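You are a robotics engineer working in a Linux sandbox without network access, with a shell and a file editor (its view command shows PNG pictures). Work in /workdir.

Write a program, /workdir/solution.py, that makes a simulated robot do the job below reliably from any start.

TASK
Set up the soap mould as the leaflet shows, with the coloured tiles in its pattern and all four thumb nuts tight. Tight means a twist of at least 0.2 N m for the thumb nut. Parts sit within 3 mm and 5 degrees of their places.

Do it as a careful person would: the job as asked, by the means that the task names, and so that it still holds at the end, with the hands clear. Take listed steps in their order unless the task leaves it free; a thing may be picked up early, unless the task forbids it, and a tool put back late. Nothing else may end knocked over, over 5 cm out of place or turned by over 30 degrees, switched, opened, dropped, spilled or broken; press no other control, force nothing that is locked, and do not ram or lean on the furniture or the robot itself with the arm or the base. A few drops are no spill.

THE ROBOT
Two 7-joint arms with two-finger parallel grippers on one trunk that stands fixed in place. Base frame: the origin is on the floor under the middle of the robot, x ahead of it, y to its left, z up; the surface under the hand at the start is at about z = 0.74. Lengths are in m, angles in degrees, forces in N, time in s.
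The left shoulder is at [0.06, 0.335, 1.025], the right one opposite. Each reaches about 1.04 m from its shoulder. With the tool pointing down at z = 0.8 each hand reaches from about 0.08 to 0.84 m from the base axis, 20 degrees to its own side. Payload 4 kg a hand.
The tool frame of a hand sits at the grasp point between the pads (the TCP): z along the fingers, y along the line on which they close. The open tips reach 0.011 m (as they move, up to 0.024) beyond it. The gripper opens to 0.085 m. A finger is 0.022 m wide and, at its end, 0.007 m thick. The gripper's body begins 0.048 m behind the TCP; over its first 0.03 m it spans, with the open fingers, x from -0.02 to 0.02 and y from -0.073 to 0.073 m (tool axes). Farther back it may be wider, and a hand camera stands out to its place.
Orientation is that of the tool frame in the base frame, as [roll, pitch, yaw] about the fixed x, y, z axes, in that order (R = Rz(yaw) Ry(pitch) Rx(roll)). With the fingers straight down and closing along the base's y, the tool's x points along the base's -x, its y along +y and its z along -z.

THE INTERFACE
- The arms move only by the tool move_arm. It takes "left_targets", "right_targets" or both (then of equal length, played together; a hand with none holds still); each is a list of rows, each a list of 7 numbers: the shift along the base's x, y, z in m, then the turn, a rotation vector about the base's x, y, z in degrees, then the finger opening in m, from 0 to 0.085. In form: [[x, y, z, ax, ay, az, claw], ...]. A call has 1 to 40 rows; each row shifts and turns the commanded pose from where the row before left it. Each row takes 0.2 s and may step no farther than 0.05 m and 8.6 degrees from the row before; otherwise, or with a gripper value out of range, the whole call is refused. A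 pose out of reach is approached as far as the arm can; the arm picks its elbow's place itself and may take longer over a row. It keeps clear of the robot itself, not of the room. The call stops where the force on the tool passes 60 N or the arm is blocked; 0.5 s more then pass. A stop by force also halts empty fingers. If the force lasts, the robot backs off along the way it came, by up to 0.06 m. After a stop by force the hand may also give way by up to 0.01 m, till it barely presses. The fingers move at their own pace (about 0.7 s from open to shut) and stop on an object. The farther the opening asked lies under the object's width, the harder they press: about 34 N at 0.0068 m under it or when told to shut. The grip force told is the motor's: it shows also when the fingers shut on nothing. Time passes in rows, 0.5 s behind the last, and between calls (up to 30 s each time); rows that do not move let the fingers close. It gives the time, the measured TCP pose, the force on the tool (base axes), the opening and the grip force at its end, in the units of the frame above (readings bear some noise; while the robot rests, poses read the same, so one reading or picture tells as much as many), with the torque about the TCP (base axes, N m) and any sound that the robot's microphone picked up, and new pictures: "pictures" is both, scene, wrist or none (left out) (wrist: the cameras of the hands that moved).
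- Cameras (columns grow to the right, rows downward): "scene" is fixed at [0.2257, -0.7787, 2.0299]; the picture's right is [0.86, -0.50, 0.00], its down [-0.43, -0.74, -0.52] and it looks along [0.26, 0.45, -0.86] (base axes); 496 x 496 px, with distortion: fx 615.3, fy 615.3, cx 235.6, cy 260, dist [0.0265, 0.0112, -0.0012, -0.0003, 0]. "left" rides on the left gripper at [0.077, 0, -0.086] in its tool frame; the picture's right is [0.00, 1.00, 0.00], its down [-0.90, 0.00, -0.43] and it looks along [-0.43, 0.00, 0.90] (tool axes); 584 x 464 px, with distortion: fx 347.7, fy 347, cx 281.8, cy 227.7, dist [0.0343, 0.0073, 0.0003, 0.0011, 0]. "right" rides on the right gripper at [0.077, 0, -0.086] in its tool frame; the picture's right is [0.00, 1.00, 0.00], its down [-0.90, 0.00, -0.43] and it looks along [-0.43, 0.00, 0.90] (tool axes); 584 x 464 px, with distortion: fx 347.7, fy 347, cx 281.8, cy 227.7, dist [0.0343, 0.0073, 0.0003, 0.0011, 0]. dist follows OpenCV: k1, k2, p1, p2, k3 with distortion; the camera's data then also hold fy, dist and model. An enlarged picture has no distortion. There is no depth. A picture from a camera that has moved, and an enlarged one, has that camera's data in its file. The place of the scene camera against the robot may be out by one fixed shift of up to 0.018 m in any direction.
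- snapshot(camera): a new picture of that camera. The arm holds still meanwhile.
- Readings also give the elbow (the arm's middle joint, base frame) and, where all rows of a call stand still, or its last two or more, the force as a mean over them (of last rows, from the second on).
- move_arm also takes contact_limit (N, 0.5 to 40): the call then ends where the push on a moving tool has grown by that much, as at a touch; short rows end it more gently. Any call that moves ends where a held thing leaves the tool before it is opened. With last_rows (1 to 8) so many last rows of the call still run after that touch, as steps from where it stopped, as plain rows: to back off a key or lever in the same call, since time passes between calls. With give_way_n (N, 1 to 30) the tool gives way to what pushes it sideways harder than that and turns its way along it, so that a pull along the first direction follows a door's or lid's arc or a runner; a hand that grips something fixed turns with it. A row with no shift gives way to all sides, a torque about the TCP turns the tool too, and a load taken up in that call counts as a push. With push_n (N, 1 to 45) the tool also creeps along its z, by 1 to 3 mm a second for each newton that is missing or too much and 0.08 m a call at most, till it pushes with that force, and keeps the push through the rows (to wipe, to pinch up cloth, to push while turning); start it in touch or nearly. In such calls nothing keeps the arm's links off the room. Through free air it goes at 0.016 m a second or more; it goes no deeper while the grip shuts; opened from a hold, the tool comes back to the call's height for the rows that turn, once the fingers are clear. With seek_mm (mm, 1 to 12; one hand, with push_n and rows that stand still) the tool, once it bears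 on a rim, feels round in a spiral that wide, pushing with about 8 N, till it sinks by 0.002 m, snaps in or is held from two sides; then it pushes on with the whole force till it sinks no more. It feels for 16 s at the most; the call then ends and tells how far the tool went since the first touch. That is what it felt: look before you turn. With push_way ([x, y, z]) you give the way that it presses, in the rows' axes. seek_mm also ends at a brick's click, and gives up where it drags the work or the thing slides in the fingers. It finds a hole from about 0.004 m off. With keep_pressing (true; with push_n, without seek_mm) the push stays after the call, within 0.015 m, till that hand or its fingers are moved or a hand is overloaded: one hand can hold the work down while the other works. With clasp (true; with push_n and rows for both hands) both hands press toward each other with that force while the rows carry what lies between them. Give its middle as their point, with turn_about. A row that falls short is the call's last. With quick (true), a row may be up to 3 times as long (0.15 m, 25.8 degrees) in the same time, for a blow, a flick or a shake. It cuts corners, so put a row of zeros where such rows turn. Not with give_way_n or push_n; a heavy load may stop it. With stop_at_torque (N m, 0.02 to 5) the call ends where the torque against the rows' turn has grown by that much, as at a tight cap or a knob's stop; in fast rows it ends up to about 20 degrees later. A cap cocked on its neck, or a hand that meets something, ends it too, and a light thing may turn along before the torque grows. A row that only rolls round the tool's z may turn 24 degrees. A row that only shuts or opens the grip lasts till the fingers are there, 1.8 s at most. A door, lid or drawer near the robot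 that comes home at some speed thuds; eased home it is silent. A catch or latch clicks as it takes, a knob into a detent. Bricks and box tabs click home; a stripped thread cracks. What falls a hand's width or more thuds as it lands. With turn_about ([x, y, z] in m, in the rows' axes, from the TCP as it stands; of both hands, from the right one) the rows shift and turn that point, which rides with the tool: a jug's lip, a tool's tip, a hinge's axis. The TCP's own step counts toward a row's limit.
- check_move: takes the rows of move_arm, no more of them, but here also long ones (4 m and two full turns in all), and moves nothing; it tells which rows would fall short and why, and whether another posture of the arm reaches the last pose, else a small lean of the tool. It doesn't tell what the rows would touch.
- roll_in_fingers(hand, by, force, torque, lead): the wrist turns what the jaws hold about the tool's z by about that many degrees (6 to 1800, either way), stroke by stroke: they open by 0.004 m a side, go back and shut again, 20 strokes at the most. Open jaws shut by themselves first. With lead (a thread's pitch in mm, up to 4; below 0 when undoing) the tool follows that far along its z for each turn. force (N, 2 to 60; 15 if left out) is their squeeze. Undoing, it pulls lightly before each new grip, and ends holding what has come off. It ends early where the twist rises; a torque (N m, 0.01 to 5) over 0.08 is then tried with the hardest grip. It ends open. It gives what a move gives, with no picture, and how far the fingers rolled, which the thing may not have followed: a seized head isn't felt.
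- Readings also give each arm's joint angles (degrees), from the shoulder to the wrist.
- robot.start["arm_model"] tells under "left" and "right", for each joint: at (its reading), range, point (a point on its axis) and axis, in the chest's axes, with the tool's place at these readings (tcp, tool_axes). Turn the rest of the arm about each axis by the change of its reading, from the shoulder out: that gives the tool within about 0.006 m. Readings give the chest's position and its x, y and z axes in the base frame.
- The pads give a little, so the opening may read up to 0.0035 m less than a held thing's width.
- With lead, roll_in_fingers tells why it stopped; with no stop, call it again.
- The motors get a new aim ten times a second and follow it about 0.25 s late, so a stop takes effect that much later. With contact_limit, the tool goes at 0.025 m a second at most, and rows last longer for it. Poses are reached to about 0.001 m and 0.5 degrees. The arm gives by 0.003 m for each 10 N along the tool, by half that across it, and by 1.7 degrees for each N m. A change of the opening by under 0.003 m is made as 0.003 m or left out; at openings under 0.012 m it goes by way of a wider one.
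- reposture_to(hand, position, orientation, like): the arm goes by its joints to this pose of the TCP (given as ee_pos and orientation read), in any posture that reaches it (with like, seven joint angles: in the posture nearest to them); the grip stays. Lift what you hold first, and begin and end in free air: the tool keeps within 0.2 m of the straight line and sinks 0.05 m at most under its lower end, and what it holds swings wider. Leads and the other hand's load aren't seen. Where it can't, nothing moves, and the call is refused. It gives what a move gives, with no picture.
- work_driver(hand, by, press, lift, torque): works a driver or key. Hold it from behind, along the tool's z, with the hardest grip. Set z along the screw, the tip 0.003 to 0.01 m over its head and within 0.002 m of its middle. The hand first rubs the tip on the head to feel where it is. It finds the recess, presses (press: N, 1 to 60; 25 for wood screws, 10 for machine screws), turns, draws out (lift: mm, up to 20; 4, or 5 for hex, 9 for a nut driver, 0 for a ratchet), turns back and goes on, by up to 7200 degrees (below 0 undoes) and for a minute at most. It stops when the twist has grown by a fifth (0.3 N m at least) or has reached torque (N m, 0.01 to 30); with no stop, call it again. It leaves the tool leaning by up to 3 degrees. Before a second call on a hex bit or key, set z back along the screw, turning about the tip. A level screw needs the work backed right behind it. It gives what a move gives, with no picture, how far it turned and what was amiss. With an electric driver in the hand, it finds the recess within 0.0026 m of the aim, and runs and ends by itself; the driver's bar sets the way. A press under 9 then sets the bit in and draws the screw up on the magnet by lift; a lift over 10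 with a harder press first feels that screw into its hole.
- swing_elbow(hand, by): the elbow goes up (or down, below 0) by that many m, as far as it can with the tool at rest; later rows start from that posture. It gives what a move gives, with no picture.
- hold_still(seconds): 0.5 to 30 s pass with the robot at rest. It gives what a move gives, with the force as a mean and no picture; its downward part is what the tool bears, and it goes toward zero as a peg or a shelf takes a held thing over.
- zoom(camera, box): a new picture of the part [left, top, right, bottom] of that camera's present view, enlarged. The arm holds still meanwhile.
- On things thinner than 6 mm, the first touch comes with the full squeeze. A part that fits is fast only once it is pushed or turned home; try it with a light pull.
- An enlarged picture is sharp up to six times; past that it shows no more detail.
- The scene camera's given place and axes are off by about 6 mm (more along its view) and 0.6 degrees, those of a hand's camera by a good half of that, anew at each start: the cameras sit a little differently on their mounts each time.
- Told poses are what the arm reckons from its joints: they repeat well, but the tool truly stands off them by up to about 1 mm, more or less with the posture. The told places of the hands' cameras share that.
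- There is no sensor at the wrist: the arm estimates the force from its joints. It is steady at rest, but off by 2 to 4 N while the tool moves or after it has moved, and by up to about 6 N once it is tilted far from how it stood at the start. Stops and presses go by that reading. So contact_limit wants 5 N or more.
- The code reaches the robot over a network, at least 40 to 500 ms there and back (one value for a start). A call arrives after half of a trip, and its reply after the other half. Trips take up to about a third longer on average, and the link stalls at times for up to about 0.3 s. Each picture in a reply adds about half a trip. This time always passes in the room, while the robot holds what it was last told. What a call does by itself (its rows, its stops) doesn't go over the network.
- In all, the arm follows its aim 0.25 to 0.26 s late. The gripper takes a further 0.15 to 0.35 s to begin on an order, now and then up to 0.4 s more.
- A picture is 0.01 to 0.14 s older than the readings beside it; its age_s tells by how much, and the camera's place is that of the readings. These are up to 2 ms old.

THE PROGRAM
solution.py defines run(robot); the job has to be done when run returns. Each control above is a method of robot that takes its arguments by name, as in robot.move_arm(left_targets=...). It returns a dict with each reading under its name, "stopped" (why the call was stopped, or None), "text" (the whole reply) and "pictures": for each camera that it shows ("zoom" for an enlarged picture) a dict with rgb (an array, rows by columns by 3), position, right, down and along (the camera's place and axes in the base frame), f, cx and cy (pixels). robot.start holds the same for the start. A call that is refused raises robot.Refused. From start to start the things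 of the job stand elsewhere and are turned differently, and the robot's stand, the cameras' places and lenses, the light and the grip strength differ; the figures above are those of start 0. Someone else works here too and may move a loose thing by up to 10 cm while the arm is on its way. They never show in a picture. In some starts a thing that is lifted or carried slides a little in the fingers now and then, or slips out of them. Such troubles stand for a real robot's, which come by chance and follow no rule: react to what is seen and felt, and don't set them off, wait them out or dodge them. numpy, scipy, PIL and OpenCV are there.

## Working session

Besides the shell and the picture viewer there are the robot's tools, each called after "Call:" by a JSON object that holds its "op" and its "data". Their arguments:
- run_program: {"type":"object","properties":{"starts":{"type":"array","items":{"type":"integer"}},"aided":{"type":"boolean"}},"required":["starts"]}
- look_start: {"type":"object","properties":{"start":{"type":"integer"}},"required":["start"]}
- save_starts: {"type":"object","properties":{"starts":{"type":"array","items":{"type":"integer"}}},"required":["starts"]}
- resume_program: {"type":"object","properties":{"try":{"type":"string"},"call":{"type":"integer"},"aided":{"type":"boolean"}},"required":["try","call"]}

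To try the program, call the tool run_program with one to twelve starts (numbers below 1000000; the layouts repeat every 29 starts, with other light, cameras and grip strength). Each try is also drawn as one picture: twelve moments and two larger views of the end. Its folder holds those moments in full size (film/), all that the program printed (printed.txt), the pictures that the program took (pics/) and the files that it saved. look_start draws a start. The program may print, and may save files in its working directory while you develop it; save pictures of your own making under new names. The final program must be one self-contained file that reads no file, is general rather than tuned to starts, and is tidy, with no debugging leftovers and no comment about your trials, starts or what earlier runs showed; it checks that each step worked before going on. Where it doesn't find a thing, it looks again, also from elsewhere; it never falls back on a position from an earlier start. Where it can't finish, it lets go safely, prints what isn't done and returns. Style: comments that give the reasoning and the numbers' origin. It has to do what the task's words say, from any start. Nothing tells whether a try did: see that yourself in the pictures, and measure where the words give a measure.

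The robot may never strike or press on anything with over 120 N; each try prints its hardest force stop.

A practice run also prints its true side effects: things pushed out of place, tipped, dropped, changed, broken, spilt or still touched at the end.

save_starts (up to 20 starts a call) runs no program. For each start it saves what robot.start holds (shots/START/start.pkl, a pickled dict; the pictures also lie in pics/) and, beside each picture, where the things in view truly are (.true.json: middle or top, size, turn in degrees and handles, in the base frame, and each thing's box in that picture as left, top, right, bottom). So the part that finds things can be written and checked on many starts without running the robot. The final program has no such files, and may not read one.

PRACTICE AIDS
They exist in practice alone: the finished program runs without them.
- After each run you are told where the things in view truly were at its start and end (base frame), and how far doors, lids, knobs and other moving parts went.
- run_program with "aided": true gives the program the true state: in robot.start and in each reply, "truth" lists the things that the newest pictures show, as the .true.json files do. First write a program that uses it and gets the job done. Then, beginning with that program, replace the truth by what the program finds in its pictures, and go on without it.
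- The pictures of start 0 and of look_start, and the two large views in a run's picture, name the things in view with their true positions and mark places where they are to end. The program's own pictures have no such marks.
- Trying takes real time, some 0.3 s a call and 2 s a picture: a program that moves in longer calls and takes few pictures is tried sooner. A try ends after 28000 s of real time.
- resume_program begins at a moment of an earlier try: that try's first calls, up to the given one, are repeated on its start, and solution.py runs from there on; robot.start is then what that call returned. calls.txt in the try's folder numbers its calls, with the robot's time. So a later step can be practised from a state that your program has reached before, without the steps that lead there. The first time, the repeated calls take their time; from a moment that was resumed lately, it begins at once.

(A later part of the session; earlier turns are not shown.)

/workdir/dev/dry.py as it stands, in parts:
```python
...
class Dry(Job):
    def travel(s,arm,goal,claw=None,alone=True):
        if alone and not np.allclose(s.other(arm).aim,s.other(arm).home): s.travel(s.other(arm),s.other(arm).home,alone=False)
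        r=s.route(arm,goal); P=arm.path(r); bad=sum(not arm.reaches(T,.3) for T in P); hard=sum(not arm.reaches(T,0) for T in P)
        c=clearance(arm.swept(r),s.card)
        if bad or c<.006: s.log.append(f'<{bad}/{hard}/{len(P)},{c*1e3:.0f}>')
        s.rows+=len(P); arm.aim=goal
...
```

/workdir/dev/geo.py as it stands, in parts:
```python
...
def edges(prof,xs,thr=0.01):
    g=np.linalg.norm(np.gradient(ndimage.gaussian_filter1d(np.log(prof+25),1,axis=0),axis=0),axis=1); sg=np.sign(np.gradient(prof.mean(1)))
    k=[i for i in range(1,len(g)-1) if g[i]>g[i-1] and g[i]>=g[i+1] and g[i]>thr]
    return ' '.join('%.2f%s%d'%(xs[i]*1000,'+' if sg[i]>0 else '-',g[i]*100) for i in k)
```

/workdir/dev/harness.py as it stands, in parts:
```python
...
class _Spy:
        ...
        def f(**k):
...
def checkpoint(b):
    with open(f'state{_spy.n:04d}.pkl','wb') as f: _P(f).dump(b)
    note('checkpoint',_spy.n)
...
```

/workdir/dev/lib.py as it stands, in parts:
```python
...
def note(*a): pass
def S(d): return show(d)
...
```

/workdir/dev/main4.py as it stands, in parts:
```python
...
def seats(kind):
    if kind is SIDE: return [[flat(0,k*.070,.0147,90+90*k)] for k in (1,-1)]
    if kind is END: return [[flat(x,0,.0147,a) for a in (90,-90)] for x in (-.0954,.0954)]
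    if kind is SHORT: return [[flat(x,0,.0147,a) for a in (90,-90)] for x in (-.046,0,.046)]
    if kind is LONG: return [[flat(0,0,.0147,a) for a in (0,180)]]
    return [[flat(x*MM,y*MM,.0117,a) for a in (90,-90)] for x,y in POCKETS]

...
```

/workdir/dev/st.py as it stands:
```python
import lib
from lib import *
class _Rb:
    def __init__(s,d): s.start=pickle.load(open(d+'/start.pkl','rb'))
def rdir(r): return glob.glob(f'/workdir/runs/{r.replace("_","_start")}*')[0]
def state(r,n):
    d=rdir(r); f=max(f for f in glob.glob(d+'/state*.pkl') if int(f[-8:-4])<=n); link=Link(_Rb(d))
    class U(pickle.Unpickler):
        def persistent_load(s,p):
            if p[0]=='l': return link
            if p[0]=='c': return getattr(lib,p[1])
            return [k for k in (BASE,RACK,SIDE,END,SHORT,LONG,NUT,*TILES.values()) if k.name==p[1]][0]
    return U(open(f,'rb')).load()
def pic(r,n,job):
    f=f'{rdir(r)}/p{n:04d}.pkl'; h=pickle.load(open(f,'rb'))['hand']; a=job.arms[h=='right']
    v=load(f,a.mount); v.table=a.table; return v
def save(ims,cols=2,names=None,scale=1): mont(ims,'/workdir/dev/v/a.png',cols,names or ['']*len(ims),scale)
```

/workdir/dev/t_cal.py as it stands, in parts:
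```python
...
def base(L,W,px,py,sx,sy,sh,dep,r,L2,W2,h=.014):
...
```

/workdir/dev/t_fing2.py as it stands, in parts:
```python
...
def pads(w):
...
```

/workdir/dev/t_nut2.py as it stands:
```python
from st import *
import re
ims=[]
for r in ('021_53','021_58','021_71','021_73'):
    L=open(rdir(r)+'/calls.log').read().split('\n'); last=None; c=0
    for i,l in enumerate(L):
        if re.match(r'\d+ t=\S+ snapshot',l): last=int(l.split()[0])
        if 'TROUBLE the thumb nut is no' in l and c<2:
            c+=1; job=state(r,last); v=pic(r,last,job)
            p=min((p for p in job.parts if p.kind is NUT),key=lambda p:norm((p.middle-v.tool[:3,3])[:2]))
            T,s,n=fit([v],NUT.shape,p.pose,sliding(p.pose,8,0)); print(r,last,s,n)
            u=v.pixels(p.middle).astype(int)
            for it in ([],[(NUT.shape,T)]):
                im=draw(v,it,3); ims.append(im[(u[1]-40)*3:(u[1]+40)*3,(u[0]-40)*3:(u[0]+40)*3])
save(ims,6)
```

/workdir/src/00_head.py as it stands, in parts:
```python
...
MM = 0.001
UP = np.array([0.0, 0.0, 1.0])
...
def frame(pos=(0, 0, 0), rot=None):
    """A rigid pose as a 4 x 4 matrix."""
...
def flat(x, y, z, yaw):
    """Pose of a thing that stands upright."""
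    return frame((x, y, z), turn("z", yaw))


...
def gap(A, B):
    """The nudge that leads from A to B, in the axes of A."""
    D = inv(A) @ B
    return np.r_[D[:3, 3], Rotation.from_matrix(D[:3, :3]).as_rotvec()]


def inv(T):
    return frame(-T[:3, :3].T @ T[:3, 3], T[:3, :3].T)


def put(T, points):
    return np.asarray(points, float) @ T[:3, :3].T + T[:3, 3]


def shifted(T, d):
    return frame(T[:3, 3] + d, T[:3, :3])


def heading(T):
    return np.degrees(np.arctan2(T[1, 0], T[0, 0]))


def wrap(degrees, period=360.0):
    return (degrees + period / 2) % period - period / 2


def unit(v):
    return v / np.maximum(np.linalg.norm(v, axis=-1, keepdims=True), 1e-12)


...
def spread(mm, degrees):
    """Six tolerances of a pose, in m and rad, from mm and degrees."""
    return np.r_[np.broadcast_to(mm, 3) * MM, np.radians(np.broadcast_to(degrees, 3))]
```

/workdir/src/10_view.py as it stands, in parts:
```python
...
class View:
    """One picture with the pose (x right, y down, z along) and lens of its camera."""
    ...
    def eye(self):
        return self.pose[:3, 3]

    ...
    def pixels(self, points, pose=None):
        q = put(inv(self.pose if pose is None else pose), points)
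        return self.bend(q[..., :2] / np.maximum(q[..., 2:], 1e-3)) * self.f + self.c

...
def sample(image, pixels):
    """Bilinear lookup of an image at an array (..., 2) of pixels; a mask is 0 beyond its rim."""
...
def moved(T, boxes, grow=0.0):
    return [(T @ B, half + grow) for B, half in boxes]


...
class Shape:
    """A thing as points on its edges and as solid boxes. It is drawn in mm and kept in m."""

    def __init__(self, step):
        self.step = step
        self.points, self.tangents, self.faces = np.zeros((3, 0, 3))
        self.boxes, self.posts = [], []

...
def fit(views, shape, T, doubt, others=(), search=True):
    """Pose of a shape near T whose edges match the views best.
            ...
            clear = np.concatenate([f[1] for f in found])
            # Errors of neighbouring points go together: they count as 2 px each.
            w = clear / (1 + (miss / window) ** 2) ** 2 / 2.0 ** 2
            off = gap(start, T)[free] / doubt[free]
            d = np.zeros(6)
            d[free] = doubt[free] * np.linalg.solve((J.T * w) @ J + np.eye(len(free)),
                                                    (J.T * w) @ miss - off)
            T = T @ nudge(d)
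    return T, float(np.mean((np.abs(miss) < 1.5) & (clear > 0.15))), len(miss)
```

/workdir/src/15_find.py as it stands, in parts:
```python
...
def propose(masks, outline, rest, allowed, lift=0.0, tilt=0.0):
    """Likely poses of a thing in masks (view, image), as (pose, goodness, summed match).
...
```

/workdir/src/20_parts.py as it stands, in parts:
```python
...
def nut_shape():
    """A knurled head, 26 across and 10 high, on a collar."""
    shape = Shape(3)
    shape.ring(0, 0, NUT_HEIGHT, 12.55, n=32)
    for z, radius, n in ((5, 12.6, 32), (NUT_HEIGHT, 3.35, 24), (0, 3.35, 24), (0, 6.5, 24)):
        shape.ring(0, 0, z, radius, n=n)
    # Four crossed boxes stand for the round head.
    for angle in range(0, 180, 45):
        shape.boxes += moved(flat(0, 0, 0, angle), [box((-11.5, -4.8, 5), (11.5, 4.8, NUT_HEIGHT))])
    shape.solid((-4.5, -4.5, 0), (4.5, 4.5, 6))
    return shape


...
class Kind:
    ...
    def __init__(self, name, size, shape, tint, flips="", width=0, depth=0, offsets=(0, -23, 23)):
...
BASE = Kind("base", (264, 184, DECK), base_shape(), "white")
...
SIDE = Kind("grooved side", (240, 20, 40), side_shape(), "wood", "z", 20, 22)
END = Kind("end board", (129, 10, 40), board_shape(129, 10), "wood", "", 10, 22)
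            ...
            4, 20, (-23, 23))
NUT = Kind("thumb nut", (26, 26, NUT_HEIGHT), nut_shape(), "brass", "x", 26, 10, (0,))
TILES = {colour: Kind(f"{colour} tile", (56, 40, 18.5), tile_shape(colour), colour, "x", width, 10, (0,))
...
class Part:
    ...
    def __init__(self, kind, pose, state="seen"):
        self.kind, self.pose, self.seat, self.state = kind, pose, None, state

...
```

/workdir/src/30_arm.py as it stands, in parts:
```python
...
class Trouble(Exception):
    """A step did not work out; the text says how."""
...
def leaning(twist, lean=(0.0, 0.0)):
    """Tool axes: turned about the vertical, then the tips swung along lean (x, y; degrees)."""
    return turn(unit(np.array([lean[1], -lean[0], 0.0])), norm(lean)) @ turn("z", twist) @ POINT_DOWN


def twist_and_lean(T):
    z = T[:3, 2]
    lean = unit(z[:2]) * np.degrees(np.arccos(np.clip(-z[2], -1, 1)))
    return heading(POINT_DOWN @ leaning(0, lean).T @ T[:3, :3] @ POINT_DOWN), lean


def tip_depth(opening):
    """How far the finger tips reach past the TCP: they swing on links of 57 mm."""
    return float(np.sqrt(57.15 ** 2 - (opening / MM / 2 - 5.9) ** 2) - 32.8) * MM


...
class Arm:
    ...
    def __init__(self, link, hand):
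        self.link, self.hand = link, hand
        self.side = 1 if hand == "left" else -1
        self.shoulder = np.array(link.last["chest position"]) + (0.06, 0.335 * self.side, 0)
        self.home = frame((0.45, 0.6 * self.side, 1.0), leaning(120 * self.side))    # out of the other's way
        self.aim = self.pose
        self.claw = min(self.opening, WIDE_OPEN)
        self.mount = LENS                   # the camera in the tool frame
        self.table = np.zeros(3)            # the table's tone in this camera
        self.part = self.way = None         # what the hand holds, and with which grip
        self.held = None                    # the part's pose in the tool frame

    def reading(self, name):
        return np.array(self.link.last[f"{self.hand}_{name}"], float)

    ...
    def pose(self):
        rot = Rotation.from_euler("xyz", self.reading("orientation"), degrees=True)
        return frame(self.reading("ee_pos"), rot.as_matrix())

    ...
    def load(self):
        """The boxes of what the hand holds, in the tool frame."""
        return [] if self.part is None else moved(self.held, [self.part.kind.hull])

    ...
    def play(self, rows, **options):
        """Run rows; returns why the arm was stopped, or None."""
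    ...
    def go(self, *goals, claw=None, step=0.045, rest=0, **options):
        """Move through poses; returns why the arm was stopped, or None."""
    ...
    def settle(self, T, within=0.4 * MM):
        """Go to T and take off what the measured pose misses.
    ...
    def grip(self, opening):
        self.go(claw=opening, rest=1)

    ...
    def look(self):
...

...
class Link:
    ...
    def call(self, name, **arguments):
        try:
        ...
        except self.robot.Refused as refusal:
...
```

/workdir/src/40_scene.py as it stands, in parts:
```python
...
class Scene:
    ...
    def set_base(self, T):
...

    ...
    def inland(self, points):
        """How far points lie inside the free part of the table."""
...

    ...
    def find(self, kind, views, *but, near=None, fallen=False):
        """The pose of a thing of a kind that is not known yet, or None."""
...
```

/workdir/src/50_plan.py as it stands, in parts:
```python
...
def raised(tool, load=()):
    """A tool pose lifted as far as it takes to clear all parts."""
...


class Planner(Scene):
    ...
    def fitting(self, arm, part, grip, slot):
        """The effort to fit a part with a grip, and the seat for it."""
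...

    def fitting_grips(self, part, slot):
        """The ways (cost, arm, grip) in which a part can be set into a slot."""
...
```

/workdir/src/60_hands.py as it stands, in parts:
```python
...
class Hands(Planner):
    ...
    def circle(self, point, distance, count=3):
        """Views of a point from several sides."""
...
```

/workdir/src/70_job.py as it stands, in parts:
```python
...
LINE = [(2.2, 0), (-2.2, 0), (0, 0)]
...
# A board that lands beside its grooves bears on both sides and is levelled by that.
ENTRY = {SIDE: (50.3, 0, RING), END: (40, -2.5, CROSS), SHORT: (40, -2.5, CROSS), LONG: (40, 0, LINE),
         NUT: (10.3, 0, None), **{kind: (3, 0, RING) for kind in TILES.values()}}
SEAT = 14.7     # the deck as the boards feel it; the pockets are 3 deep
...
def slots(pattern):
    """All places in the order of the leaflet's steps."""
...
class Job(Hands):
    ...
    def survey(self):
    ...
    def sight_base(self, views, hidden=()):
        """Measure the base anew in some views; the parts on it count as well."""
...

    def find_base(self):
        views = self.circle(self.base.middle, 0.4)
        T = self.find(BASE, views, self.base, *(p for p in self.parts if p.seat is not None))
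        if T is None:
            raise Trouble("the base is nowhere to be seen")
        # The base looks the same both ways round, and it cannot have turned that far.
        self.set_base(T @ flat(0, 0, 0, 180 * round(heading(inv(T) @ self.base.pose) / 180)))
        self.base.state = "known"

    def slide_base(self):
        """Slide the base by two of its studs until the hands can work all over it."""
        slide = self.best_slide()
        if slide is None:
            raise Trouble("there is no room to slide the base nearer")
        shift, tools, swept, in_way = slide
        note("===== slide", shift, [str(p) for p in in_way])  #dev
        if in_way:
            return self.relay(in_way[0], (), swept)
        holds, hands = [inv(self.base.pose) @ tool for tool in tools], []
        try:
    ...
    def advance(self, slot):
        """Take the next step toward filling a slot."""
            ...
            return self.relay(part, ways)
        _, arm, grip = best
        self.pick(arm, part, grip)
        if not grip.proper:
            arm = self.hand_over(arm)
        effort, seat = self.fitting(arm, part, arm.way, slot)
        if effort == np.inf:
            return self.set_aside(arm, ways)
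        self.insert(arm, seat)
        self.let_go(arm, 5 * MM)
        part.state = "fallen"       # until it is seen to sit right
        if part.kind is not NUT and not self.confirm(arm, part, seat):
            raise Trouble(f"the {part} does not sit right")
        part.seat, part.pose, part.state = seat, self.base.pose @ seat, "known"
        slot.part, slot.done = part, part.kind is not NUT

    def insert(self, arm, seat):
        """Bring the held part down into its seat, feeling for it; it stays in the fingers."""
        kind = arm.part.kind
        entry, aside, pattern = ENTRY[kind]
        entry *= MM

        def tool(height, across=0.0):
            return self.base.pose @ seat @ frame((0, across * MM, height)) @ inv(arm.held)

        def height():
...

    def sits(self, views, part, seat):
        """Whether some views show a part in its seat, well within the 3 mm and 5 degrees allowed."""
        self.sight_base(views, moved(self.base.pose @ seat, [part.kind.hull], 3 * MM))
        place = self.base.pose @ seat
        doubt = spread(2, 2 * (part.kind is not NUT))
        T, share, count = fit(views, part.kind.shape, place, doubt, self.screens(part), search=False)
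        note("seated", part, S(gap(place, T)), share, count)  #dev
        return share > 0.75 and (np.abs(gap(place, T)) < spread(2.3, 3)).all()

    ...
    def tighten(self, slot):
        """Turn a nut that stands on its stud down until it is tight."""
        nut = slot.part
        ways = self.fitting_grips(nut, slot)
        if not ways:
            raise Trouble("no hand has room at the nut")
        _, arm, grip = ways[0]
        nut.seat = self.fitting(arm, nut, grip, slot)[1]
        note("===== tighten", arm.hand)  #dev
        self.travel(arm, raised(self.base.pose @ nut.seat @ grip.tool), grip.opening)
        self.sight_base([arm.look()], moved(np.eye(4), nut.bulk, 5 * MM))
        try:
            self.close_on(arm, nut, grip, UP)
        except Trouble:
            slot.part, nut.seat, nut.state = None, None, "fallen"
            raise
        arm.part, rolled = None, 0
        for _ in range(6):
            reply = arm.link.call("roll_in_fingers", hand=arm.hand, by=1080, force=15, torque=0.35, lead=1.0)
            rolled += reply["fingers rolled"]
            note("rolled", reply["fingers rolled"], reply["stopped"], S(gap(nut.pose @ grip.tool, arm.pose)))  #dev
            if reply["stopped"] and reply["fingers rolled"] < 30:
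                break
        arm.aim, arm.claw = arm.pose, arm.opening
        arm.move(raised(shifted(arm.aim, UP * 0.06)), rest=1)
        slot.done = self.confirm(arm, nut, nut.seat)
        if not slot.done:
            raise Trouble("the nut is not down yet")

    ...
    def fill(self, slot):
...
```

View /workdir/dev/v/a.png

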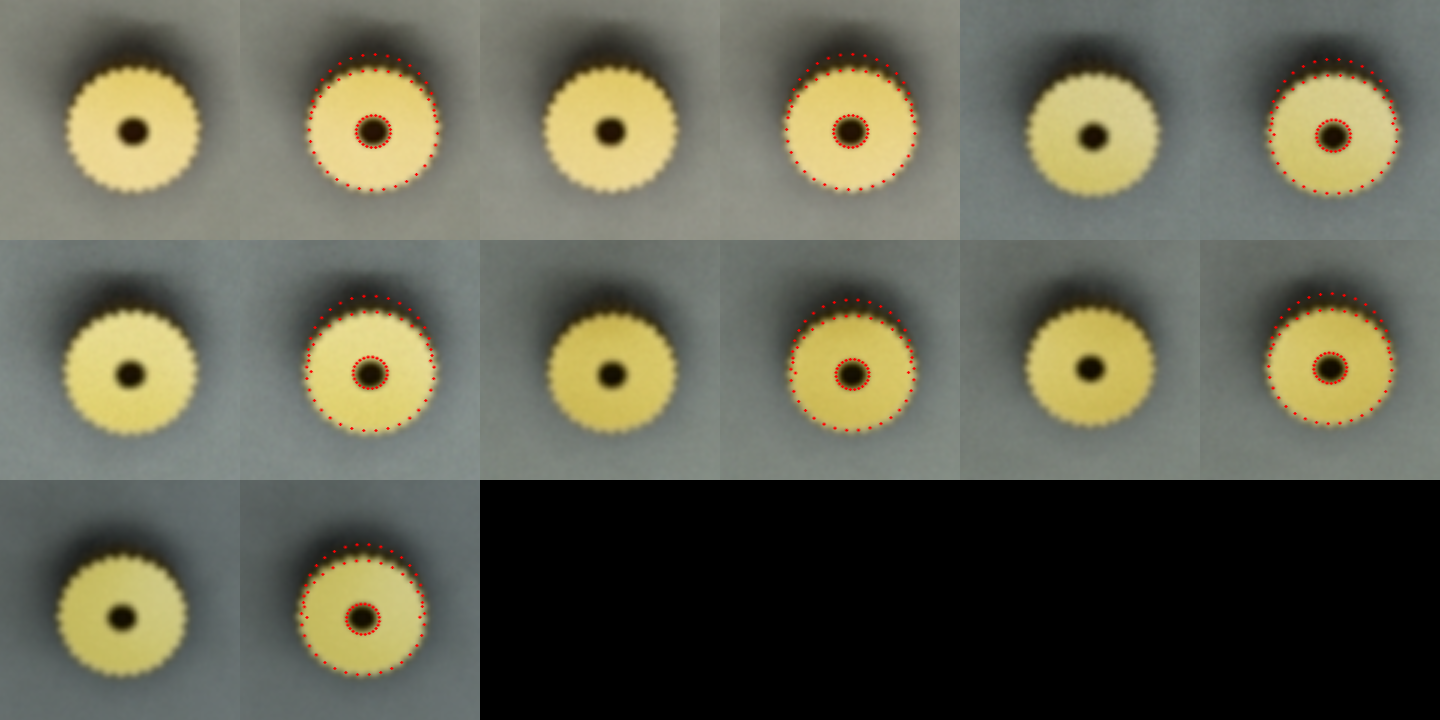

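```bash
cd /workdir; python - <<'E'
import re
def sub(f,a,b,n=1):
    s=open(f).read(); assert s.count(a)>=1,(f,a); open(f,'w').write(s.replace(a,b) if n==0 else s.replace(a,b,n))
sub('src/10_view.py','''    def __init__(self, step):
        self.step = step
''','''    def __init__(self, step, slack=1.5):
        self.step = step            # between the points
        self.slack = slack          # how far (px) an edge may show from its true place
''')
sub('src/10_view.py','(np.abs(miss) < 1.5)','(np.abs(miss) < shape.slack)')
sub('src/20_parts.py','''on a collar."""
    shape = Shape(3)
''','''on a collar."""
    shape = Shape(3, slack=2.6)     # brass blooms where it glares
''')
sub('src/20_parts.py','"brass", "x", 26, 10, (0,))','"brass", "x", 26, 12.5, (0,))')
s=open('src/70_job.py').read()
a=s.index('    def insert(self'); b=s.index('    def sits(self')
s=s[:a]+'''    def height(self, arm, seat):
        """How high the held part is over its seat."""
        return (inv(self.base.pose @ seat) @ arm.pose @ arm.held)[2, 3]

    def hover(self, arm, seat, height, aside=0.0):
        """Look at seat and part from above, then hold the part still over the seat; returns the view."""
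        kind = arm.part.kind
        self.travel(arm, raised(self.base.pose @ seat @ inv(arm.held), arm.load))
        view, T = arm.look(), arm.pose @ arm.held
        if kind.tile or kind is NUT:
            # A round boss may squeeze along the pads, and any part may have slid down in them.
            seen, share, _ = fit([view], kind.shape, T, spread((6, 0.5, 9), (0, 5, 3)) if kind.tile else spread((4, 4, 9), 0))
            note("in hand", S(gap(T, seen)), share)  #dev
            if kind is NUT and abs(gap(T, seen)[2]) < 4 * MM:
                # One view tells a nut's depth only by its size, which is less sure than the grip.
                seen, share, _ = fit([view], kind.shape, T, spread((4, 4, 0.5), 0))
            if share > 0.6:
                arm.held = inv(arm.pose) @ seen
        self.sight_base([view], moved(arm.pose, arm.load, 2 * MM))
        arm.aim = arm.pose
        arm.settle(self.base.pose @ seat @ frame((0, aside * MM, height)) @ inv(arm.held))
        return view

    def insert(self, arm, seat):
        """Bring the held tile or board down into its seat, feeling for it; it stays in the fingers."""
        kind = arm.part.kind
        entry, aside, pattern = ENTRY[kind]
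        entry *= MM

        def lower(to, step, limit):
            return bool(arm.go(shifted(arm.aim, UP * (to - self.height(arm, seat))), step=step, contact_limit=limit))

        for width in (1.0, 1.7):
            # A part that has slid hangs lower than reckoned, by up to 16 mm.
            self.hover(arm, seat, entry + 0.018, aside)
            over = arm.aim
            touched = lower(entry - 0.0035, 0.0015, 7)
            note("land", touched, (self.height(arm, seat) - entry) * 1e3, arm.reading("contact_force"))  #dev
            # The arm gives 0.3 mm for each N: 2.5 mm too deep keep it pressing with about 8 N.
            middle = frame((*over[:2, 3], arm.aim[2, 3] - 0.0025 * touched), over[:3, :3])
            axes = (self.base.pose @ seat)[:3, :3]
            arm.go(middle, *(shifted(middle, axes @ (width * x, width * y - aside, -1.5 * (k + 1) / len(pattern)) * MM)
                             for k, (x, y) in enumerate(pattern)), step=0.0011)
            note("swept", (self.height(arm, seat) - entry) * 1e3, (arm.pose[2, 3] - arm.aim[2, 3]) * 1e3, arm.reading("contact_force"))  #dev
            if kind.tile:
                return
            touched = lower(0.004, 0.004, 10) or lower(-0.004, 0.0015, 10)
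            note("bottom", touched, self.height(arm, seat) * 1e3, arm.reading("contact_force"))  #dev
            # A board that is held up stands 20 mm high or more.
            if self.height(arm, seat) < 0.018:
                if kind in (SIDE, END):
                    # The play is taken out outward, which leaves the most room for what comes between.
                    outward = self.base.pose[:3, :3] @ unit(seat[:3, 3] * (1, 1, 0))
                    arm.go(shifted(arm.aim, outward * 0.0018 + UP * 0.003 * (not touched)), step=0.001)
                return
        raise Trouble(f"the {kind.name} does not go in")

    def set_on_stud(self, arm, seat):
        """Bring the held nut down to the start of the thread; it stays in the fingers."""
        def shows_at(view):
            tool = view.pose @ inv(arm.mount)
            return (inv(tool) @ fit([view], NUT.shape, tool @ arm.held, spread((6, 6, 8), 0))[0])[2, 3]

        # The nut meets the stud's tip 10 mm over its seat, and the thread at 5 mm.
        view = self.hover(arm, seat, 0.024)
        arm.go(shifted(arm.aim, UP * (0.003 - self.height(arm, seat))), step=0.0015, contact_limit=7)
        note("land", self.height(arm, seat) * 1e3, arm.reading("contact_force"))  #dev
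        if self.height(arm, seat) < 0.0065:
            return
        arm.go(rest=1, push_n=8, seek_mm=4)
        # The push may have driven the nut up between the pads.
        risen = max(0.0, shows_at(view) - shows_at(arm.look()))
        note("sought", self.height(arm, seat) * 1e3, risen * 1e3, S(gap(self.base.pose @ seat @ inv(arm.held), arm.pose)))  #dev
        if self.height(arm, seat) + risen < 0.0075:
            return
        # If the thread has caught after all, a pull takes up a corner of the mould, some 10 N.
        down = arm.pose
        arm.go(shifted(down, UP * 0.008), step=0.002, rest=2)
        if arm.reading("contact_force")[2] > -7:
            raise Trouble("the nut does not go on")
        arm.go(down, step=0.002)

'''+s[b:]
s=s.replace('''        self.insert(arm, seat)
''','''        (self.set_on_stud if part.kind is NUT else self.insert)(arm, seat)
''')
s=s.replace('''LONG: (40, 0, LINE),
         NUT: (10.3, 0, None), **''','''LONG: (40, 0, LINE),
         **''')
a=s.index('    def find_base(self'); b=s.index('    def slide_base(self')
s=s[:a]+'''    def find_base(self):
        """Look for the base round where it was: by its colour while it is bare, else by its edges."""
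        views, old = self.circle(self.base.middle, 0.4), self.base.pose
        starts = [old @ flat(x, y, 0, yaw) for x, y, yaw in itertools.product((0, -0.06, 0.06), (0, -0.06, 0.06), (0, -16, 16))]
        if (T := self.find(BASE, views, self.base, *(p for p in self.parts if p.seat is not None))) is not None:
            # The base looks the same both ways round, and it cannot have turned that far.
            starts.insert(0, T @ flat(0, 0, 0, 180 * round(heading(inv(T) @ old) / 180)))
        mould = self.mould()
        for T in starts:
            for mm, degrees in ((35, 9), (6, 2)):
                T, share, _ = fit(views, mould, T, spread((mm, mm, 0), (0, 0, degrees)))
            note("base?", S(gap(old, T)), share)  #dev
            if share > 0.7:
                self.set_base(T)
                self.base.state = "known"
                return
        raise Trouble("the base is nowhere to be seen")

'''+s[b:]
open('src/70_job.py','w').write(s)
E
cd dev; cat > t_fb.py <<'E'
from st import *
import time
lib.note=lambda *a:print(*a)
job=state('021_73',560); vs=[pic('021_73',int(f[-8:-4]),job) for f in sorted(glob.glob(rdir('021_73')+'/p056[3-8].pkl'))]; print(len(vs))
job.circle=lambda *a:vs
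t=time.time(); job.find_base(); print(job.base.pose[:3,3],heading(job.base.pose),time.time()-t)
E
python t_fb.py 2>&1 | tail -22; python t_nut2.py
```

```text
  found base 0.45485665117911844 0.60679970436068 [0.50640525 0.11530865 0.74      ]
base? [ 33.27  -8.18   0.     0.     0.   -13.55] 0.388676844783715
base? [ 31.27  -3.22   0.     0.     0.   -19.38] 0.5544426494345719
base? [ 10.05 -24.31   0.     0.     0.    20.98] 0.2979044425817267
base? [ 15.92 -62.32   0.     0.     0.   -10.9 ] 0.31216749613866485
base? [ 10.42 -62.25   0.     0.     0.   -19.42] 0.35128376125375127
base? [  9.59 -22.88   0.     0.     0.    20.49] 0.2973337833277084
base? [40.47 15.76  0.    0.    0.    7.59] 0.32315035799522673
base? [ -6.    11.27   0.     0.     0.   -20.73] 0.3496083986002333
base? [42.96 33.97  0.    0.    0.   12.45] 0.3012871444462101
base? [-14.12   3.21   0.     0.     0.   -10.39] 0.2827814569536424
base? [-12.1   12.11   0.     0.     0.   -19.5 ] 0.4038588390501319
base? [-30.7  -28.31   0.     0.     0.    26.33] 0.26512396694214874
base? [-25.16 -52.29   0.     0.     0.    -1.96] 0.2797287899860918
base? [-32.99 -67.46   0.     0.     0.   -19.18] 0.2245933181738674
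base? [-31.38 -53.28   0.     0.     0.    17.47] 0.28973084176238645
base? [-52.11  15.34   0.     0.     0.   -11.25] 0.23414800888736967
base? [-49.5   25.17   0.     0.     0.   -19.32] 0.28808525506638716
base? [-47.95  12.23   0.     0.     0.    12.82] 0.22433460076045628
base? [ 77.5  -20.09   0.     0.     0.   -14.12] 0.45399967548271947
base? [ 75.   -18.58   0.     0.     0.   -19.31] 0.8376082339487012
[0.50689184 0.11641716 0.74118159] 137.10800916256406 39.30089712142944
021_53 544 0.9452054794520548 73
021_53 586 0.9315068493150684 73
021_58 447 0.9333333333333333 75
021_58 456 0.96 75
021_71 404 0.9605263157894737 76
021_71 413 0.9726027397260274 73
021_73 378 0.9605263157894737 76
```

```bash
cd /workdir; python - <<'E'
s=open('src/70_job.py').read()
a=s.index('    def find_base(self'); b=s.index('    def slide_base(self')
s=s[:a]+'''    def find_base(self):
        """Look for the base round where it was: by its colour, then by its edges alone."""
        views, old, mould = self.circle(self.base.middle, 0.4), self.base.pose, self.mould()
        masks = self.masks(BASE, views, self.base, *(p for p in self.parts if p.seat is not None))
        found = propose(masks, BASE.outline, np.eye(3), lambda points: self.inland(points) > 0)
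        # The base looks the same both ways round, and it cannot have turned that far.
        starts = [T @ flat(0, 0, 0, 180 * round(heading(inv(T) @ old) / 180)) for T, _, _ in found[:3]]
        starts += [old @ flat(x, y, 0, yaw) for x, y, yaw in itertools.product(*[(0, -0.06, 0.06)] * 2, (0, -16, 16))]
        for T in starts:
            for mm, degrees in ((35, 9), (6, 2)):
                T, share, _ = fit(views, mould, T, spread((mm, mm, 0), (0, 0, degrees)))
            note("base?", S(gap(old, T)), share)  #dev
            if share > 0.7:
                self.set_base(T)
                self.base.state = "known"
                return
        raise Trouble("the base is nowhere to be seen")

'''+s[b:]
a=s.index('        arm.part, rolled = None, 0'); b=s.index('        arm.aim, arm.claw = arm.pose, arm.opening')
s=s[:a]+'''        arm.part, rolled = None, 0
        arm.grip(grip.opening)
        while rolled < 2700:
            # The hand follows the thread down by up to 2.5 mm, and its tips must stay off the side.
            arm.aim = arm.pose
            arm.settle(frame(put(nut.pose @ grip.tool, (0, 0, -0.0025)), leaning(twist_and_lean(arm.pose)[0])), 0.6 * MM)
            reply = arm.link.call("roll_in_fingers", hand=arm.hand, by=900, force=15, torque=0.3, lead=1.0)
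            arm.claw, rolled = arm.opening, rolled + max(reply["fingers rolled"], 200)
            note("rolled", reply["fingers rolled"], reply["stopped"], S(gap(nut.pose @ grip.tool, arm.pose)))  #dev
            if reply["stopped"] and rolled > 1500:
                break
'''+s[b:]
open('src/70_job.py','w').write(s)
E
cd dev; python t_fb.py | tail -3; cat > main5.py <<'E'

def run(robot):
    job=Job(robot); job.survey()
    side=job.slots[9]; nut=[s for s in job.slots if s.kind is NUT and s.seats[0][1,3]<0][0]
    job.fill(side); job.advance(nut)
    checkpoint(job)
    job.fill(nut); checkpoint(job)
    part=nut.part; _,arm,grip=job.fitting_grips(part,nut)[0]
    T=job.base.pose@job.fitting(arm,part,grip,nut)[1]@grip.tool
    job.travel(arm,raised(T),0.04); job.sight_base([arm.look()]); T=job.base.pose@job.fitting(arm,part,grip,nut)[1]@grip.tool
    yaw=lambda: float(arm.reading('orientation')[2])
    def sweep(n,claw,tq,**k):
        y=yaw(); st=arm.play([[0,0,0,0,0,-3,claw]]*n,stop_at_torque=tq,**k)
        return (tq,(st or '')[-90:-50],round(wrap(y-yaw()),1),round(float(arm.reading('ft_torque')[2]),2),float(arm.reading('contact_force')[2]))
    def zoom(): arm.link.call('zoom',camera=arm.hand,box=[222,240,342,360])
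    def back(P,c): arm.aim=arm.pose; arm.go(P,claw=c,rest=1)
    back(T,.04); zoom()
    for tq in (.15,.2,.25,.3,.35,.4):
        r=[]
        for k in range(2): arm.grip(0); r.append(sweep(10,0,tq)); arm.grip(.04); back(T,.04)
        note('grip',r); zoom()
    top=shifted(T,UP*(0.0125+tip_depth(.014)-tip_depth(.026)+.003))
    back(top,.04); arm.grip(.014)
    for F in (25,42):
      for tq in (.15,.2,.25,.3,.35,.4,.5):
        r=[]
        for k in range(2):
            arm.go(rest=1,push_n=F); z=arm.pose[2,3]
            r.append(sweep(10,.014,tq,push_n=F)); back(shifted(arm.pose,UP*.004),.014); back(top,.014)
        note('press',F,(top[2,3]-z)*1e3,r)
        if tq in (.25,.35,.5):
            arm.grip(.04); back(T,.04); zoom(); back(top,.04); arm.grip(.014)
    back(raised(T),.04)
E
cd ..; dev/mk dev/main5.py
```

```text
3
base? [ 75.03 -18.55  -1.18   0.     0.   -19.31] 0.7808486424971549
[0.50684668 0.11640429 0.74      ] 137.10854423459554 2.2753422260284424
```

Call:
{"op": "run_program", "data": {"starts": [55,53]}}

```text
start 55: the program ran to its end; ended at 729 s after 281 calls; force stops 0; side effects: none; picture: runs/022_start55/film.png
truly, at the start (base frame, m): soap mould base middle [0.46, 0.049, 0.772], turned 172.0 degrees; mould tile middle [0.602, -0.113, 0.749], turned 107.0 degrees; mould tile middle [0.26, -0.392, 0.749], turned -90.0 degrees; mould tile middle [0.588, -0.316, 0.749], turned -108.0 degrees; mould tile middle [0.316, -0.25, 0.749], turned 136.0 degrees; mould tile middle [0.429, -0.239, 0.749], turned -57.0 degrees; mould tile middle [0.477, -0.112, 0.749], turned -90.0 degrees; mould tile middle [0.282, -0.141, 0.749], turned -170.0 degrees; mould tile middle [0.374, -0.12, 0.749], turned -109.0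 degrees; grooved side middle [0.278, 0.174, 0.76], turned -89.0 degrees; grooved side middle [0.343, 0.394, 0.76], turned -95.0 degrees; end board middle [0.506, 0.485, 0.764], turned 146.0 degrees; end board middle [0.541, 0.379, 0.768], turned -75.0 degrees; short divider middle [0.552, 0.339, 0.768], turned 15.0 degrees; short divider middle [0.562, 0.298, 0.768], turned 15.0 degrees; short divider middle [0.573, 0.257, 0.768], turned 15.0 degrees
truly, at the end (base frame, m): soap mould base middle [0.459, 0.049, 0.772], turned 172.0 degrees; mould tile middle [0.602, -0.113, 0.749], turned 107.0 degrees; mould tile middle [0.26, -0.392, 0.749], turned -90.0 degrees; mould tile middle [0.588, -0.316, 0.749], turned -108.0 degrees; mould tile middle [0.316, -0.25, 0.749], turned 136.0 degrees; mould tile middle [0.429, -0.239, 0.749], turned -57.0 degrees; mould tile middle [0.477, -0.112, 0.749], turned -90.0 degrees; mould tile middle [0.282, -0.141, 0.749], turned -170.0 degrees; mould tile middle [0.374, -0.12, 0.749], turned -109.0 degrees; grooved side middle [0.449, -0.021, 0.775], turned 172.0 degrees; grooved side middle [0.343, 0.394, 0.76], turned -95.0 degrees; end board middle [0.541, 0.379, 0.768], turned -75.0 degrees; short divider middle [0.552, 0.339, 0.768], turned 15.0 degrees; short divider middle [0.562, 0.298, 0.768], turned 15.0 degrees; short divider middle [0.573, 0.257, 0.768], turned 15.0 degrees; long divider middle [0.459, 0.315, 0.768], turned -75.0 degrees

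start 53: the program ran to its end; ended at 594 s after 277 calls; force stops 0; side effects: none; picture: runs/022_start53/film.png
truly, at the start (base frame, m): soap mould base middle [0.539, 0.104, 0.772], turned -173.0 degrees; mould tile middle [0.784, -0.03, 0.749], turned 149.0 degrees; mould tile middle [0.483, -0.275, 0.749], turned 16.0 degrees; mould tile middle [0.712, -0.351, 0.749], turned -66.0 degrees; mould tile middle [0.502, -0.181, 0.749], turned 19.0 degrees; mould tile middle [0.426, -0.072, 0.749], turned -89.0 degrees; mould tile middle [0.71, -0.101, 0.749], turned 91.0 degrees; mould tile middle [0.494, -0.097, 0.749], turned 176.0 degrees; mould tile middle [0.556, -0.424, 0.749], turned -137.0 degrees; grooved side middle [0.47, 0.402, 0.76], turned -89.0 degrees; grooved side middle [0.405, 0.372, 0.76], turned 84.0 degrees; end board middle [0.714, 0.532, 0.76], turned -86.0 degrees; end board middle [0.747, 0.207, 0.76], turned 135.0 degrees; short divider middle [0.648, 0.401, 0.768], turned -5.0 degrees; short divider middle [0.644, 0.359, 0.768], turned -5.0 degrees; short divider middle [0.641, 0.317, 0.768], turned -5.0 degrees
truly, at the end (base frame, m): soap mould base middle [0.539, 0.104, 0.772], turned -172.0 degrees; mould tile middle [0.784, -0.03, 0.749], turned 149.0 degrees; mould tile middle [0.712, -0.351, 0.749], turned -66.0 degrees; mould tile middle [0.502, -0.181, 0.749], turned 19.0 degrees; mould tile middle [0.426, -0.072, 0.749], turned -89.0 degrees; mould tile middle [0.71, -0.101, 0.749], turned 91.0 degrees; mould tile middle [0.494, -0.097, 0.749], turned 176.0 degrees; mould tile middle [0.556, -0.424, 0.749], turned -137.0 degrees; grooved side middle [0.47, 0.402, 0.76], turned -89.0 degrees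; grooved side middle [0.547, 0.034, 0.775], turned -172.0 degrees; end board middle [0.714, 0.532, 0.76], turned -86.0 degrees; end board middle [0.747, 0.207, 0.76], turned 135.0 degrees; short divider middle [0.648, 0.401, 0.768], turned -5.0 degrees; short divider middle [0.644, 0.359, 0.768], turned -5.0 degrees; thumb nut middle [0.718, -0.186, 0.747], turned 94.0 degrees; thumb nut middle [0.597, -0.037, 0.747], turned -156.0 degrees
```

```bash
cd /workdir; for s in 55 53; do echo == $s; awk '/^[0-9]/{n=$1; t=$2} /===== pick thumb/{on=1} on&&/^   #/&&!/settle/{print n,t,$0}' runs/022_start$s/calls.log | sed "s/'[^']*'/S/g; s/the twist at.*for/TQ/" | cut -c1-170; done; grep -m1 -o "stopped in row.*" <(grep stop_at_torque runs/022_start53/calls.log) | cut -c1-200
```

```text
== 55
42 t=88.6    # ===== pick thumb nut right 0 True 0.026
44 t=95.0    # elbow [-3.5, 23.7, 25.8, 118.9, -15.3, 40.3, 26.9] [-22.15, 22.61, 0.0, 118.42, 0.44, 38.82, 9.6]
45 t=95.0    # sight [-0.39, 0.03, 0.0, 0.0, 0.0, 0.0] [0.99]
48 t=100.5    # grip 0.0257 [-0.26, 0.21, -0.19, 0.3, -0.1, -0.0]
51 t=106.6    # in hand [0.21, 0.34, -0.17, 0.0, 0.0, 0.0] 0.9848
51 t=106.6    # base [-0.02, -0.27, 0.65, 0.0, 0.0, -0.17] 0.9544 373
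56 t=115.9    # land 5.45 [-0.6, -0.6, 1.9]
58 t=118.8    # checkpoint 58
58 t=118.8    # ===== tighten left
61 t=127.8    # base [-0.5, 0.59, -0.41, 0.0, 0.0, 0.17] 0.9414 222
64 t=133.1    # grip 0.0251 [-0.23, -0.1, -0.07, 0.3, 0.1, -0.08]
67 t=198.8    # rolled 900.0 None [1.69, -0.07, -0.17, -0.47, 0.79, 179.53]
69 t=260.9    # rolled 800.0 None [1.4, -0.03, -0.37, 0.26, -0.67, -100.58]
72 t=326.0    # rolled 720.0 None [1.01, -0.58, -1.57, 0.37, 0.45, -100.88]
74 t=403.2    # rolled 566.0 TQ [0.9, 0.04, -4.67, -0.2, 0.3, 104.33]
78 t=408.3    # base [0.07, -0.36, 1.96, 0.0, 0.0, 0.11] 0.9173 1004
78 t=408.3    # seated thumb nut [0.78, 1.08, -1.17, 0.0, 0.0, 0.0] 1.0 148
78 t=408.3    # checkpoint 78
80 t=412.1    # base [-0.22, 0.43, -1.64, 0.0, 0.0, -0.04] 0.9216 319
90 t=425.8    # grip [(0.15, S, 6.3, -0.31, 0.6), (0.15, S, 6.3, -0.28, 0.5)]
99 t=437.8    # grip [(0.2, S, 4.8, -0.09, 0.5), (0.2, S, 3.8, -0.26, 1.0)]
108 t=449.6    # grip [(0.25, S, 5.1, -0.32, 0.8), (0.25, S, 6.1, -0.1, 2.9)]
117 t=461.9    # grip [(0.3, S, 9.2, -0.03, 1.9), (0.3, S, 5.8, -0.08, -0.2)]
126 t=477.7    # grip [(0.35, S, 14.6, 0.0, 1.1), (0.35, S, 29.9, -0.15, 2.5)]
135 t=495.1    # grip [(0.4, S, 29.8, 0.01, 0.4), (0.4, S, 29.8, -0.04, 3.4)]
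146 t=510.7    # press 25 3.38 [(0.15, S, 29.7, 0.02, 24.7), (0.15, S, 4.8, -0.03, 3.4)]
154 t=522.7    # press 25 3.28 [(0.2, S, 29.6, 0.09, 23.9), (0.2, S, 2.3, -0.03, 2.3)]
162 t=536.2    # press 25 3.18 [(0.25, S, 8.4, -0.09, 1.8), (0.25, S, 29.6, 0.21, 25.7)]
175 t=554.4    # press 25 3.28 [(0.3, S, 14.0, 0.05, 2.2), (0.3, S, 8.9, 0.01, 2.5)]
183 t=567.8    # press 25 3.38 [(0.35, S, 29.8, -0.11, 27.0), (0.35, S, 14.8, 0.02, 3.9)]
196 t=590.0    # press 25 3.38 [(0.4, S, 30.1, 0.03, 25.4), (0.4, S, 30.0, 0.09, 24.9)]
204 t=606.3    # press 25 3.38 [(0.5, S, 29.5, 0.16, 24.5), (0.5, S, 26.7, 0.02, 3.2)]
217 t=622.7    # press 42 3.28 [(0.15, S, 3.2, -0.15, 3.1), (0.15, S, 6.9, 0.09, 4.9)]
225 t=633.1    # press 42 3.38 [(0.2, S, 8.0, -0.12, 3.8), (0.2, S, 5.4, 0.03, 3.1)]
233 t=648.3    # press 42 3.68 [(0.25, S, 30.0, 0.2, 39.2), (0.25, S, 14.2, -0.02, 6.2)]
246 t=667.9    # press 42 3.18 [(0.3, S, 7.3, -0.15, 4.0), (0.3, S, 29.4, 0.25, 42.3)]
254 t=682.8    # press 42 3.38 [(0.35, S, 30.0, 0.06, 41.9), (0.35, S, 7.7, 0.13, 3.5)]
267 t=702.2    # press 42 3.38 [(0.4, S, 9.9, 0.05, 3.2), (0.4, S, 29.5, 0.23, 38.9)]
275 t=720.4    # press 42 3.48 [(0.5, S, 29.7, -0.01, 45.3), (0.5, S, 30.0, -0.14, 43.0)]
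281 t=729.0    # real time 827.59
== 53
40 t=78.0    # ===== pick thumb nut right 0 True 0.026
43 t=86.3    # sight [1.19, -2.06, 0.0, 0.0, 0.0, 0.0] [0.93]
46 t=91.0    # grip 0.0255 [-0.61, -0.02, 0.21, -0.1, -0.1, 0.04]
49 t=96.1    # in hand [-1.0, 0.09, -0.09, 0.0, 0.0, 0.0] 1.0
49 t=96.1    # base [0.85, -1.31, 0.23, 0.0, 0.0, -0.35] 0.9504 282
54 t=104.6    # land 5.94 [-1.8, 1.6, 0.4]
56 t=107.1    # checkpoint 56
56 t=107.1    # ===== tighten right
58 t=108.4    # base [-0.16, -0.36, -0.27, 0.0, 0.0, 0.03] 0.9825 229
61 t=112.8    # grip 0.0251 [0.05, -0.54, -0.7, 0.0, 0.2, -0.2]
64 t=178.8    # rolled 890.0 None [-0.19, -0.27, -2.0, 1.24, 0.49, 170.31]
66 t=239.7    # rolled 720.0 None [-0.45, 0.2, 0.1, 0.27, -0.32, 170.51]
70 t=306.6    # rolled 553.0 TQ [-0.09, -0.26, -2.4, -0.18, -0.22, 13.0]
74 t=311.0    # base [0.48, -0.54, 0.12, 0.0, 0.0, -0.11] 0.8852 1124
74 t=311.0    # seated thumb nut [0.01, 0.61, -0.53, 0.0, 0.0, 0.0] 0.9456 147
74 t=311.0    # checkpoint 74
76 t=314.7    # base [-0.54, 0.79, -0.4, 0.0, 0.0, 0.2] 0.9167 324
86 t=325.7    # grip [(0.15, S, 1.2, -0.24, -1.9), (0.15, S, 1.3, -0.22, -1.8)]
95 t=335.4    # grip [(0.2, S, 1.3, -0.1, -1.9), (0.2, S, 1.8, -0.16, -0.7)]
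104 t=347.6    # grip [(0.25, S, 12.8, -0.17, 0.6), (0.25, S, 10.7, -0.4, -1.0)]
113 t=359.7    # grip [(0.3, S, 9.3, 0.02, -2.9), (0.3, S, 12.7, -0.05, -0.6)]
122 t=375.7    # grip [(0.35, S, 29.9, 0.12, -4.4), (0.35, S, 14.6, -0.08, -0.8)]
131 t=388.3    # grip [(0.4, S, 10.1, 0.04, 0.8), (0.4, S, 16.9, 0.15, -2.1)]
142 t=399.5    # press 25 2.95 [(0.15, S, 4.4, 0.24, -2.9), (0.15, S, 5.9, 0.11, -1.8)]
150 t=411.3    # press 25 2.85 [(0.2, S, 11.2, 0.23, -0.8), (0.2, S, 29.4, 0.09, 25.1)]
158 t=425.2    # press 25 2.85 [(0.25, S, 26.4, 0.16, -1.9), (0.25, S, 28.5, 0.19, 0.6)]
171 t=441.0    # press 25 2.95 [(0.3, S, 9.7, 0.08, -0.1), (0.3, S, 29.7, 0.16, 27.2)]
179 t=452.0    # press 25 2.85 [(0.35, S, 18.3, 0.09, -0.6), (0.35, S, 9.0, 0.2, -1.1)]
192 t=468.8    # press 25 2.75 [(0.4, S, 12.5, 0.05, -0.4), (0.4, S, 29.8, 0.19, 22.0)]
200 t=482.2    # press 25 3.05 [(0.5, S, 29.6, 0.34, 25.5), (0.5, S, 29.6, 0.04, 25.1)]
213 t=497.6    # press 42 2.95 [(0.15, S, 9.6, 0.26, -2.4), (0.15, S, 8.2, 0.06, -1.7)]
221 t=507.4    # press 42 2.75 [(0.2, S, 15.0, 0.12, 1.4), (0.2, S, 9.6, 0.21, -1.8)]
229 t=518.8    # press 42 2.85 [(0.25, S, 6.9, 0.2, -0.8), (0.25, S, 29.7, 0.34, 39.7)]
242 t=540.8    # press 42 3.05 [(0.3, S, 29.7, 0.28, 40.8), (0.3, S, 27.2, -0.04, 0.2)]
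250 t=551.3    # press 42 2.75 [(0.35, S, 11.8, 0.16, -1.3), (0.35, S, 12.5, 0.13, 0.3)]
263 t=570.8    # press 42 3.05 [(0.4, S, 24.7, 0.17, 2.1), (0.4, S, 29.8, 0.6, 40.8)]
271 t=586.4    # press 42 2.75 [(0.5, S, 29.8, 0.15, 40.7), (0.5, S, 29.7, 0.32, 42.5)]
277 t=593.6    # real time 664.48
stopped in row 2 (right hand): the torque grew by the amount asked; the commanded pose is now the measured one {'stopped in row 2 (right hand)': 'the torque grew by the amount asked; the commanded pos
```

```bash
cd /workdir/dev; cat > t_knurl.py <<'E'
from st import *
ims=[]
for r in sys.argv[1:]:
    ns=[int(l.split()[0]) for l in open(rdir(r)+'/calls.log') if ' zoom ' in l and l[0].isdigit()]
    job=state(r,ns[0]); out=[]
    for n in ns:
        p=pickle.load(open(f'{rdir(r)}/p{n:04d}.pkl','rb')); p['rgb']=cv2.imdecode(p['png'],1)
        v=View(p,frame(p['position'],np.c_[p['right'],p['down'],p['along']]))
        nut=[q for q in job.parts if q.kind is NUT and q.seat is not None][0]
        # centre from the dark hole
        T=nut.pose
        g=v.rgb.mean(2); u=v.pixels(put(T,[0,0,.015]))
        best=None
        a=np.arange(720)*np.pi/360
        for dx in np.arange(-6,6.1,.5):
          for dy in np.arange(-6,6.1,.5):
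            ring=lambda R,dx=dx,dy=dy:sample(g,v.pixels(put(T,np.c_[dx+R*np.cos(a[::12]),dy+R*np.sin(a[::12]),15+0*a[::12]]*MM))).mean()
            s=ring(4.2)-ring(2.6)
            if best is None or s>best[0]: best=s,dx,dy
        b=None
        for dx in best[1]+np.arange(-.6,.61,.1):
          for dy in best[2]+np.arange(-.6,.61,.1):
            for R in (12.3,12.6,12.9):
                prof=sample(g,v.pixels(put(T,np.c_[dx+R*np.cos(a),dy+R*np.sin(a),15+0*a]*MM))); F=np.fft.rfft(prof-prof.mean()); k=20+np.abs(F[20:60]).argmax()
                if b is None or abs(F[k])>b[0]: b=abs(F[k]),k,np.degrees(np.angle(F[k]))/k
        out.append((n,b[1],round(b[2],1)))
        if len(ims)<4: ims.append(cv2.resize(v.rgb.astype(np.uint8),(400,400)))
    print(r,out)
save(ims,4)
E
python t_knurl.py 022_55 022_53
```

```text
022_55 [(82, np.int64(21), np.float64(6.8)), (91, np.int64(22), np.float64(3.4)), (100, np.int64(22), np.float64(3.4)), (109, np.int64(22), np.float64(2.7)), (118, np.int64(22), np.float64(3.7)), (127, np.int64(22), np.float64(3.7)), (136, np.int64(22), np.float64(3.1)), (165, np.int64(20), np.float64(-6.5)), (186, np.int64(21), np.float64(-2.0)), (207, np.int64(23), np.float64(7.5)), (236, np.int64(21), np.float64(6.8)), (257, np.int64(21), np.float64(6.8)), (278, np.int64(21), np.float64(6.4))]
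022_53 [(78, np.int64(28), np.float64(1.8)), (87, np.int64(28), np.float64(1.2)), (96, np.int64(28), np.float64(-0.1)), (105, np.int64(28), np.float64(0.3)), (114, np.int64(28), np.float64(0.2)), (123, np.int64(28), np.float64(4.0)), (132, np.int64(28), np.float64(4.0)), (161, np.int64(28), np.float64(4.4)), (182, np.int64(28), np.float64(4.4)), (203, np.int64(28), np.float64(4.1)), (232, np.int64(28), np.float64(2.6)), (253, np.int64(28), np.float64(1.5)), (274, np.int64(28), np.float64(0.4))]
```

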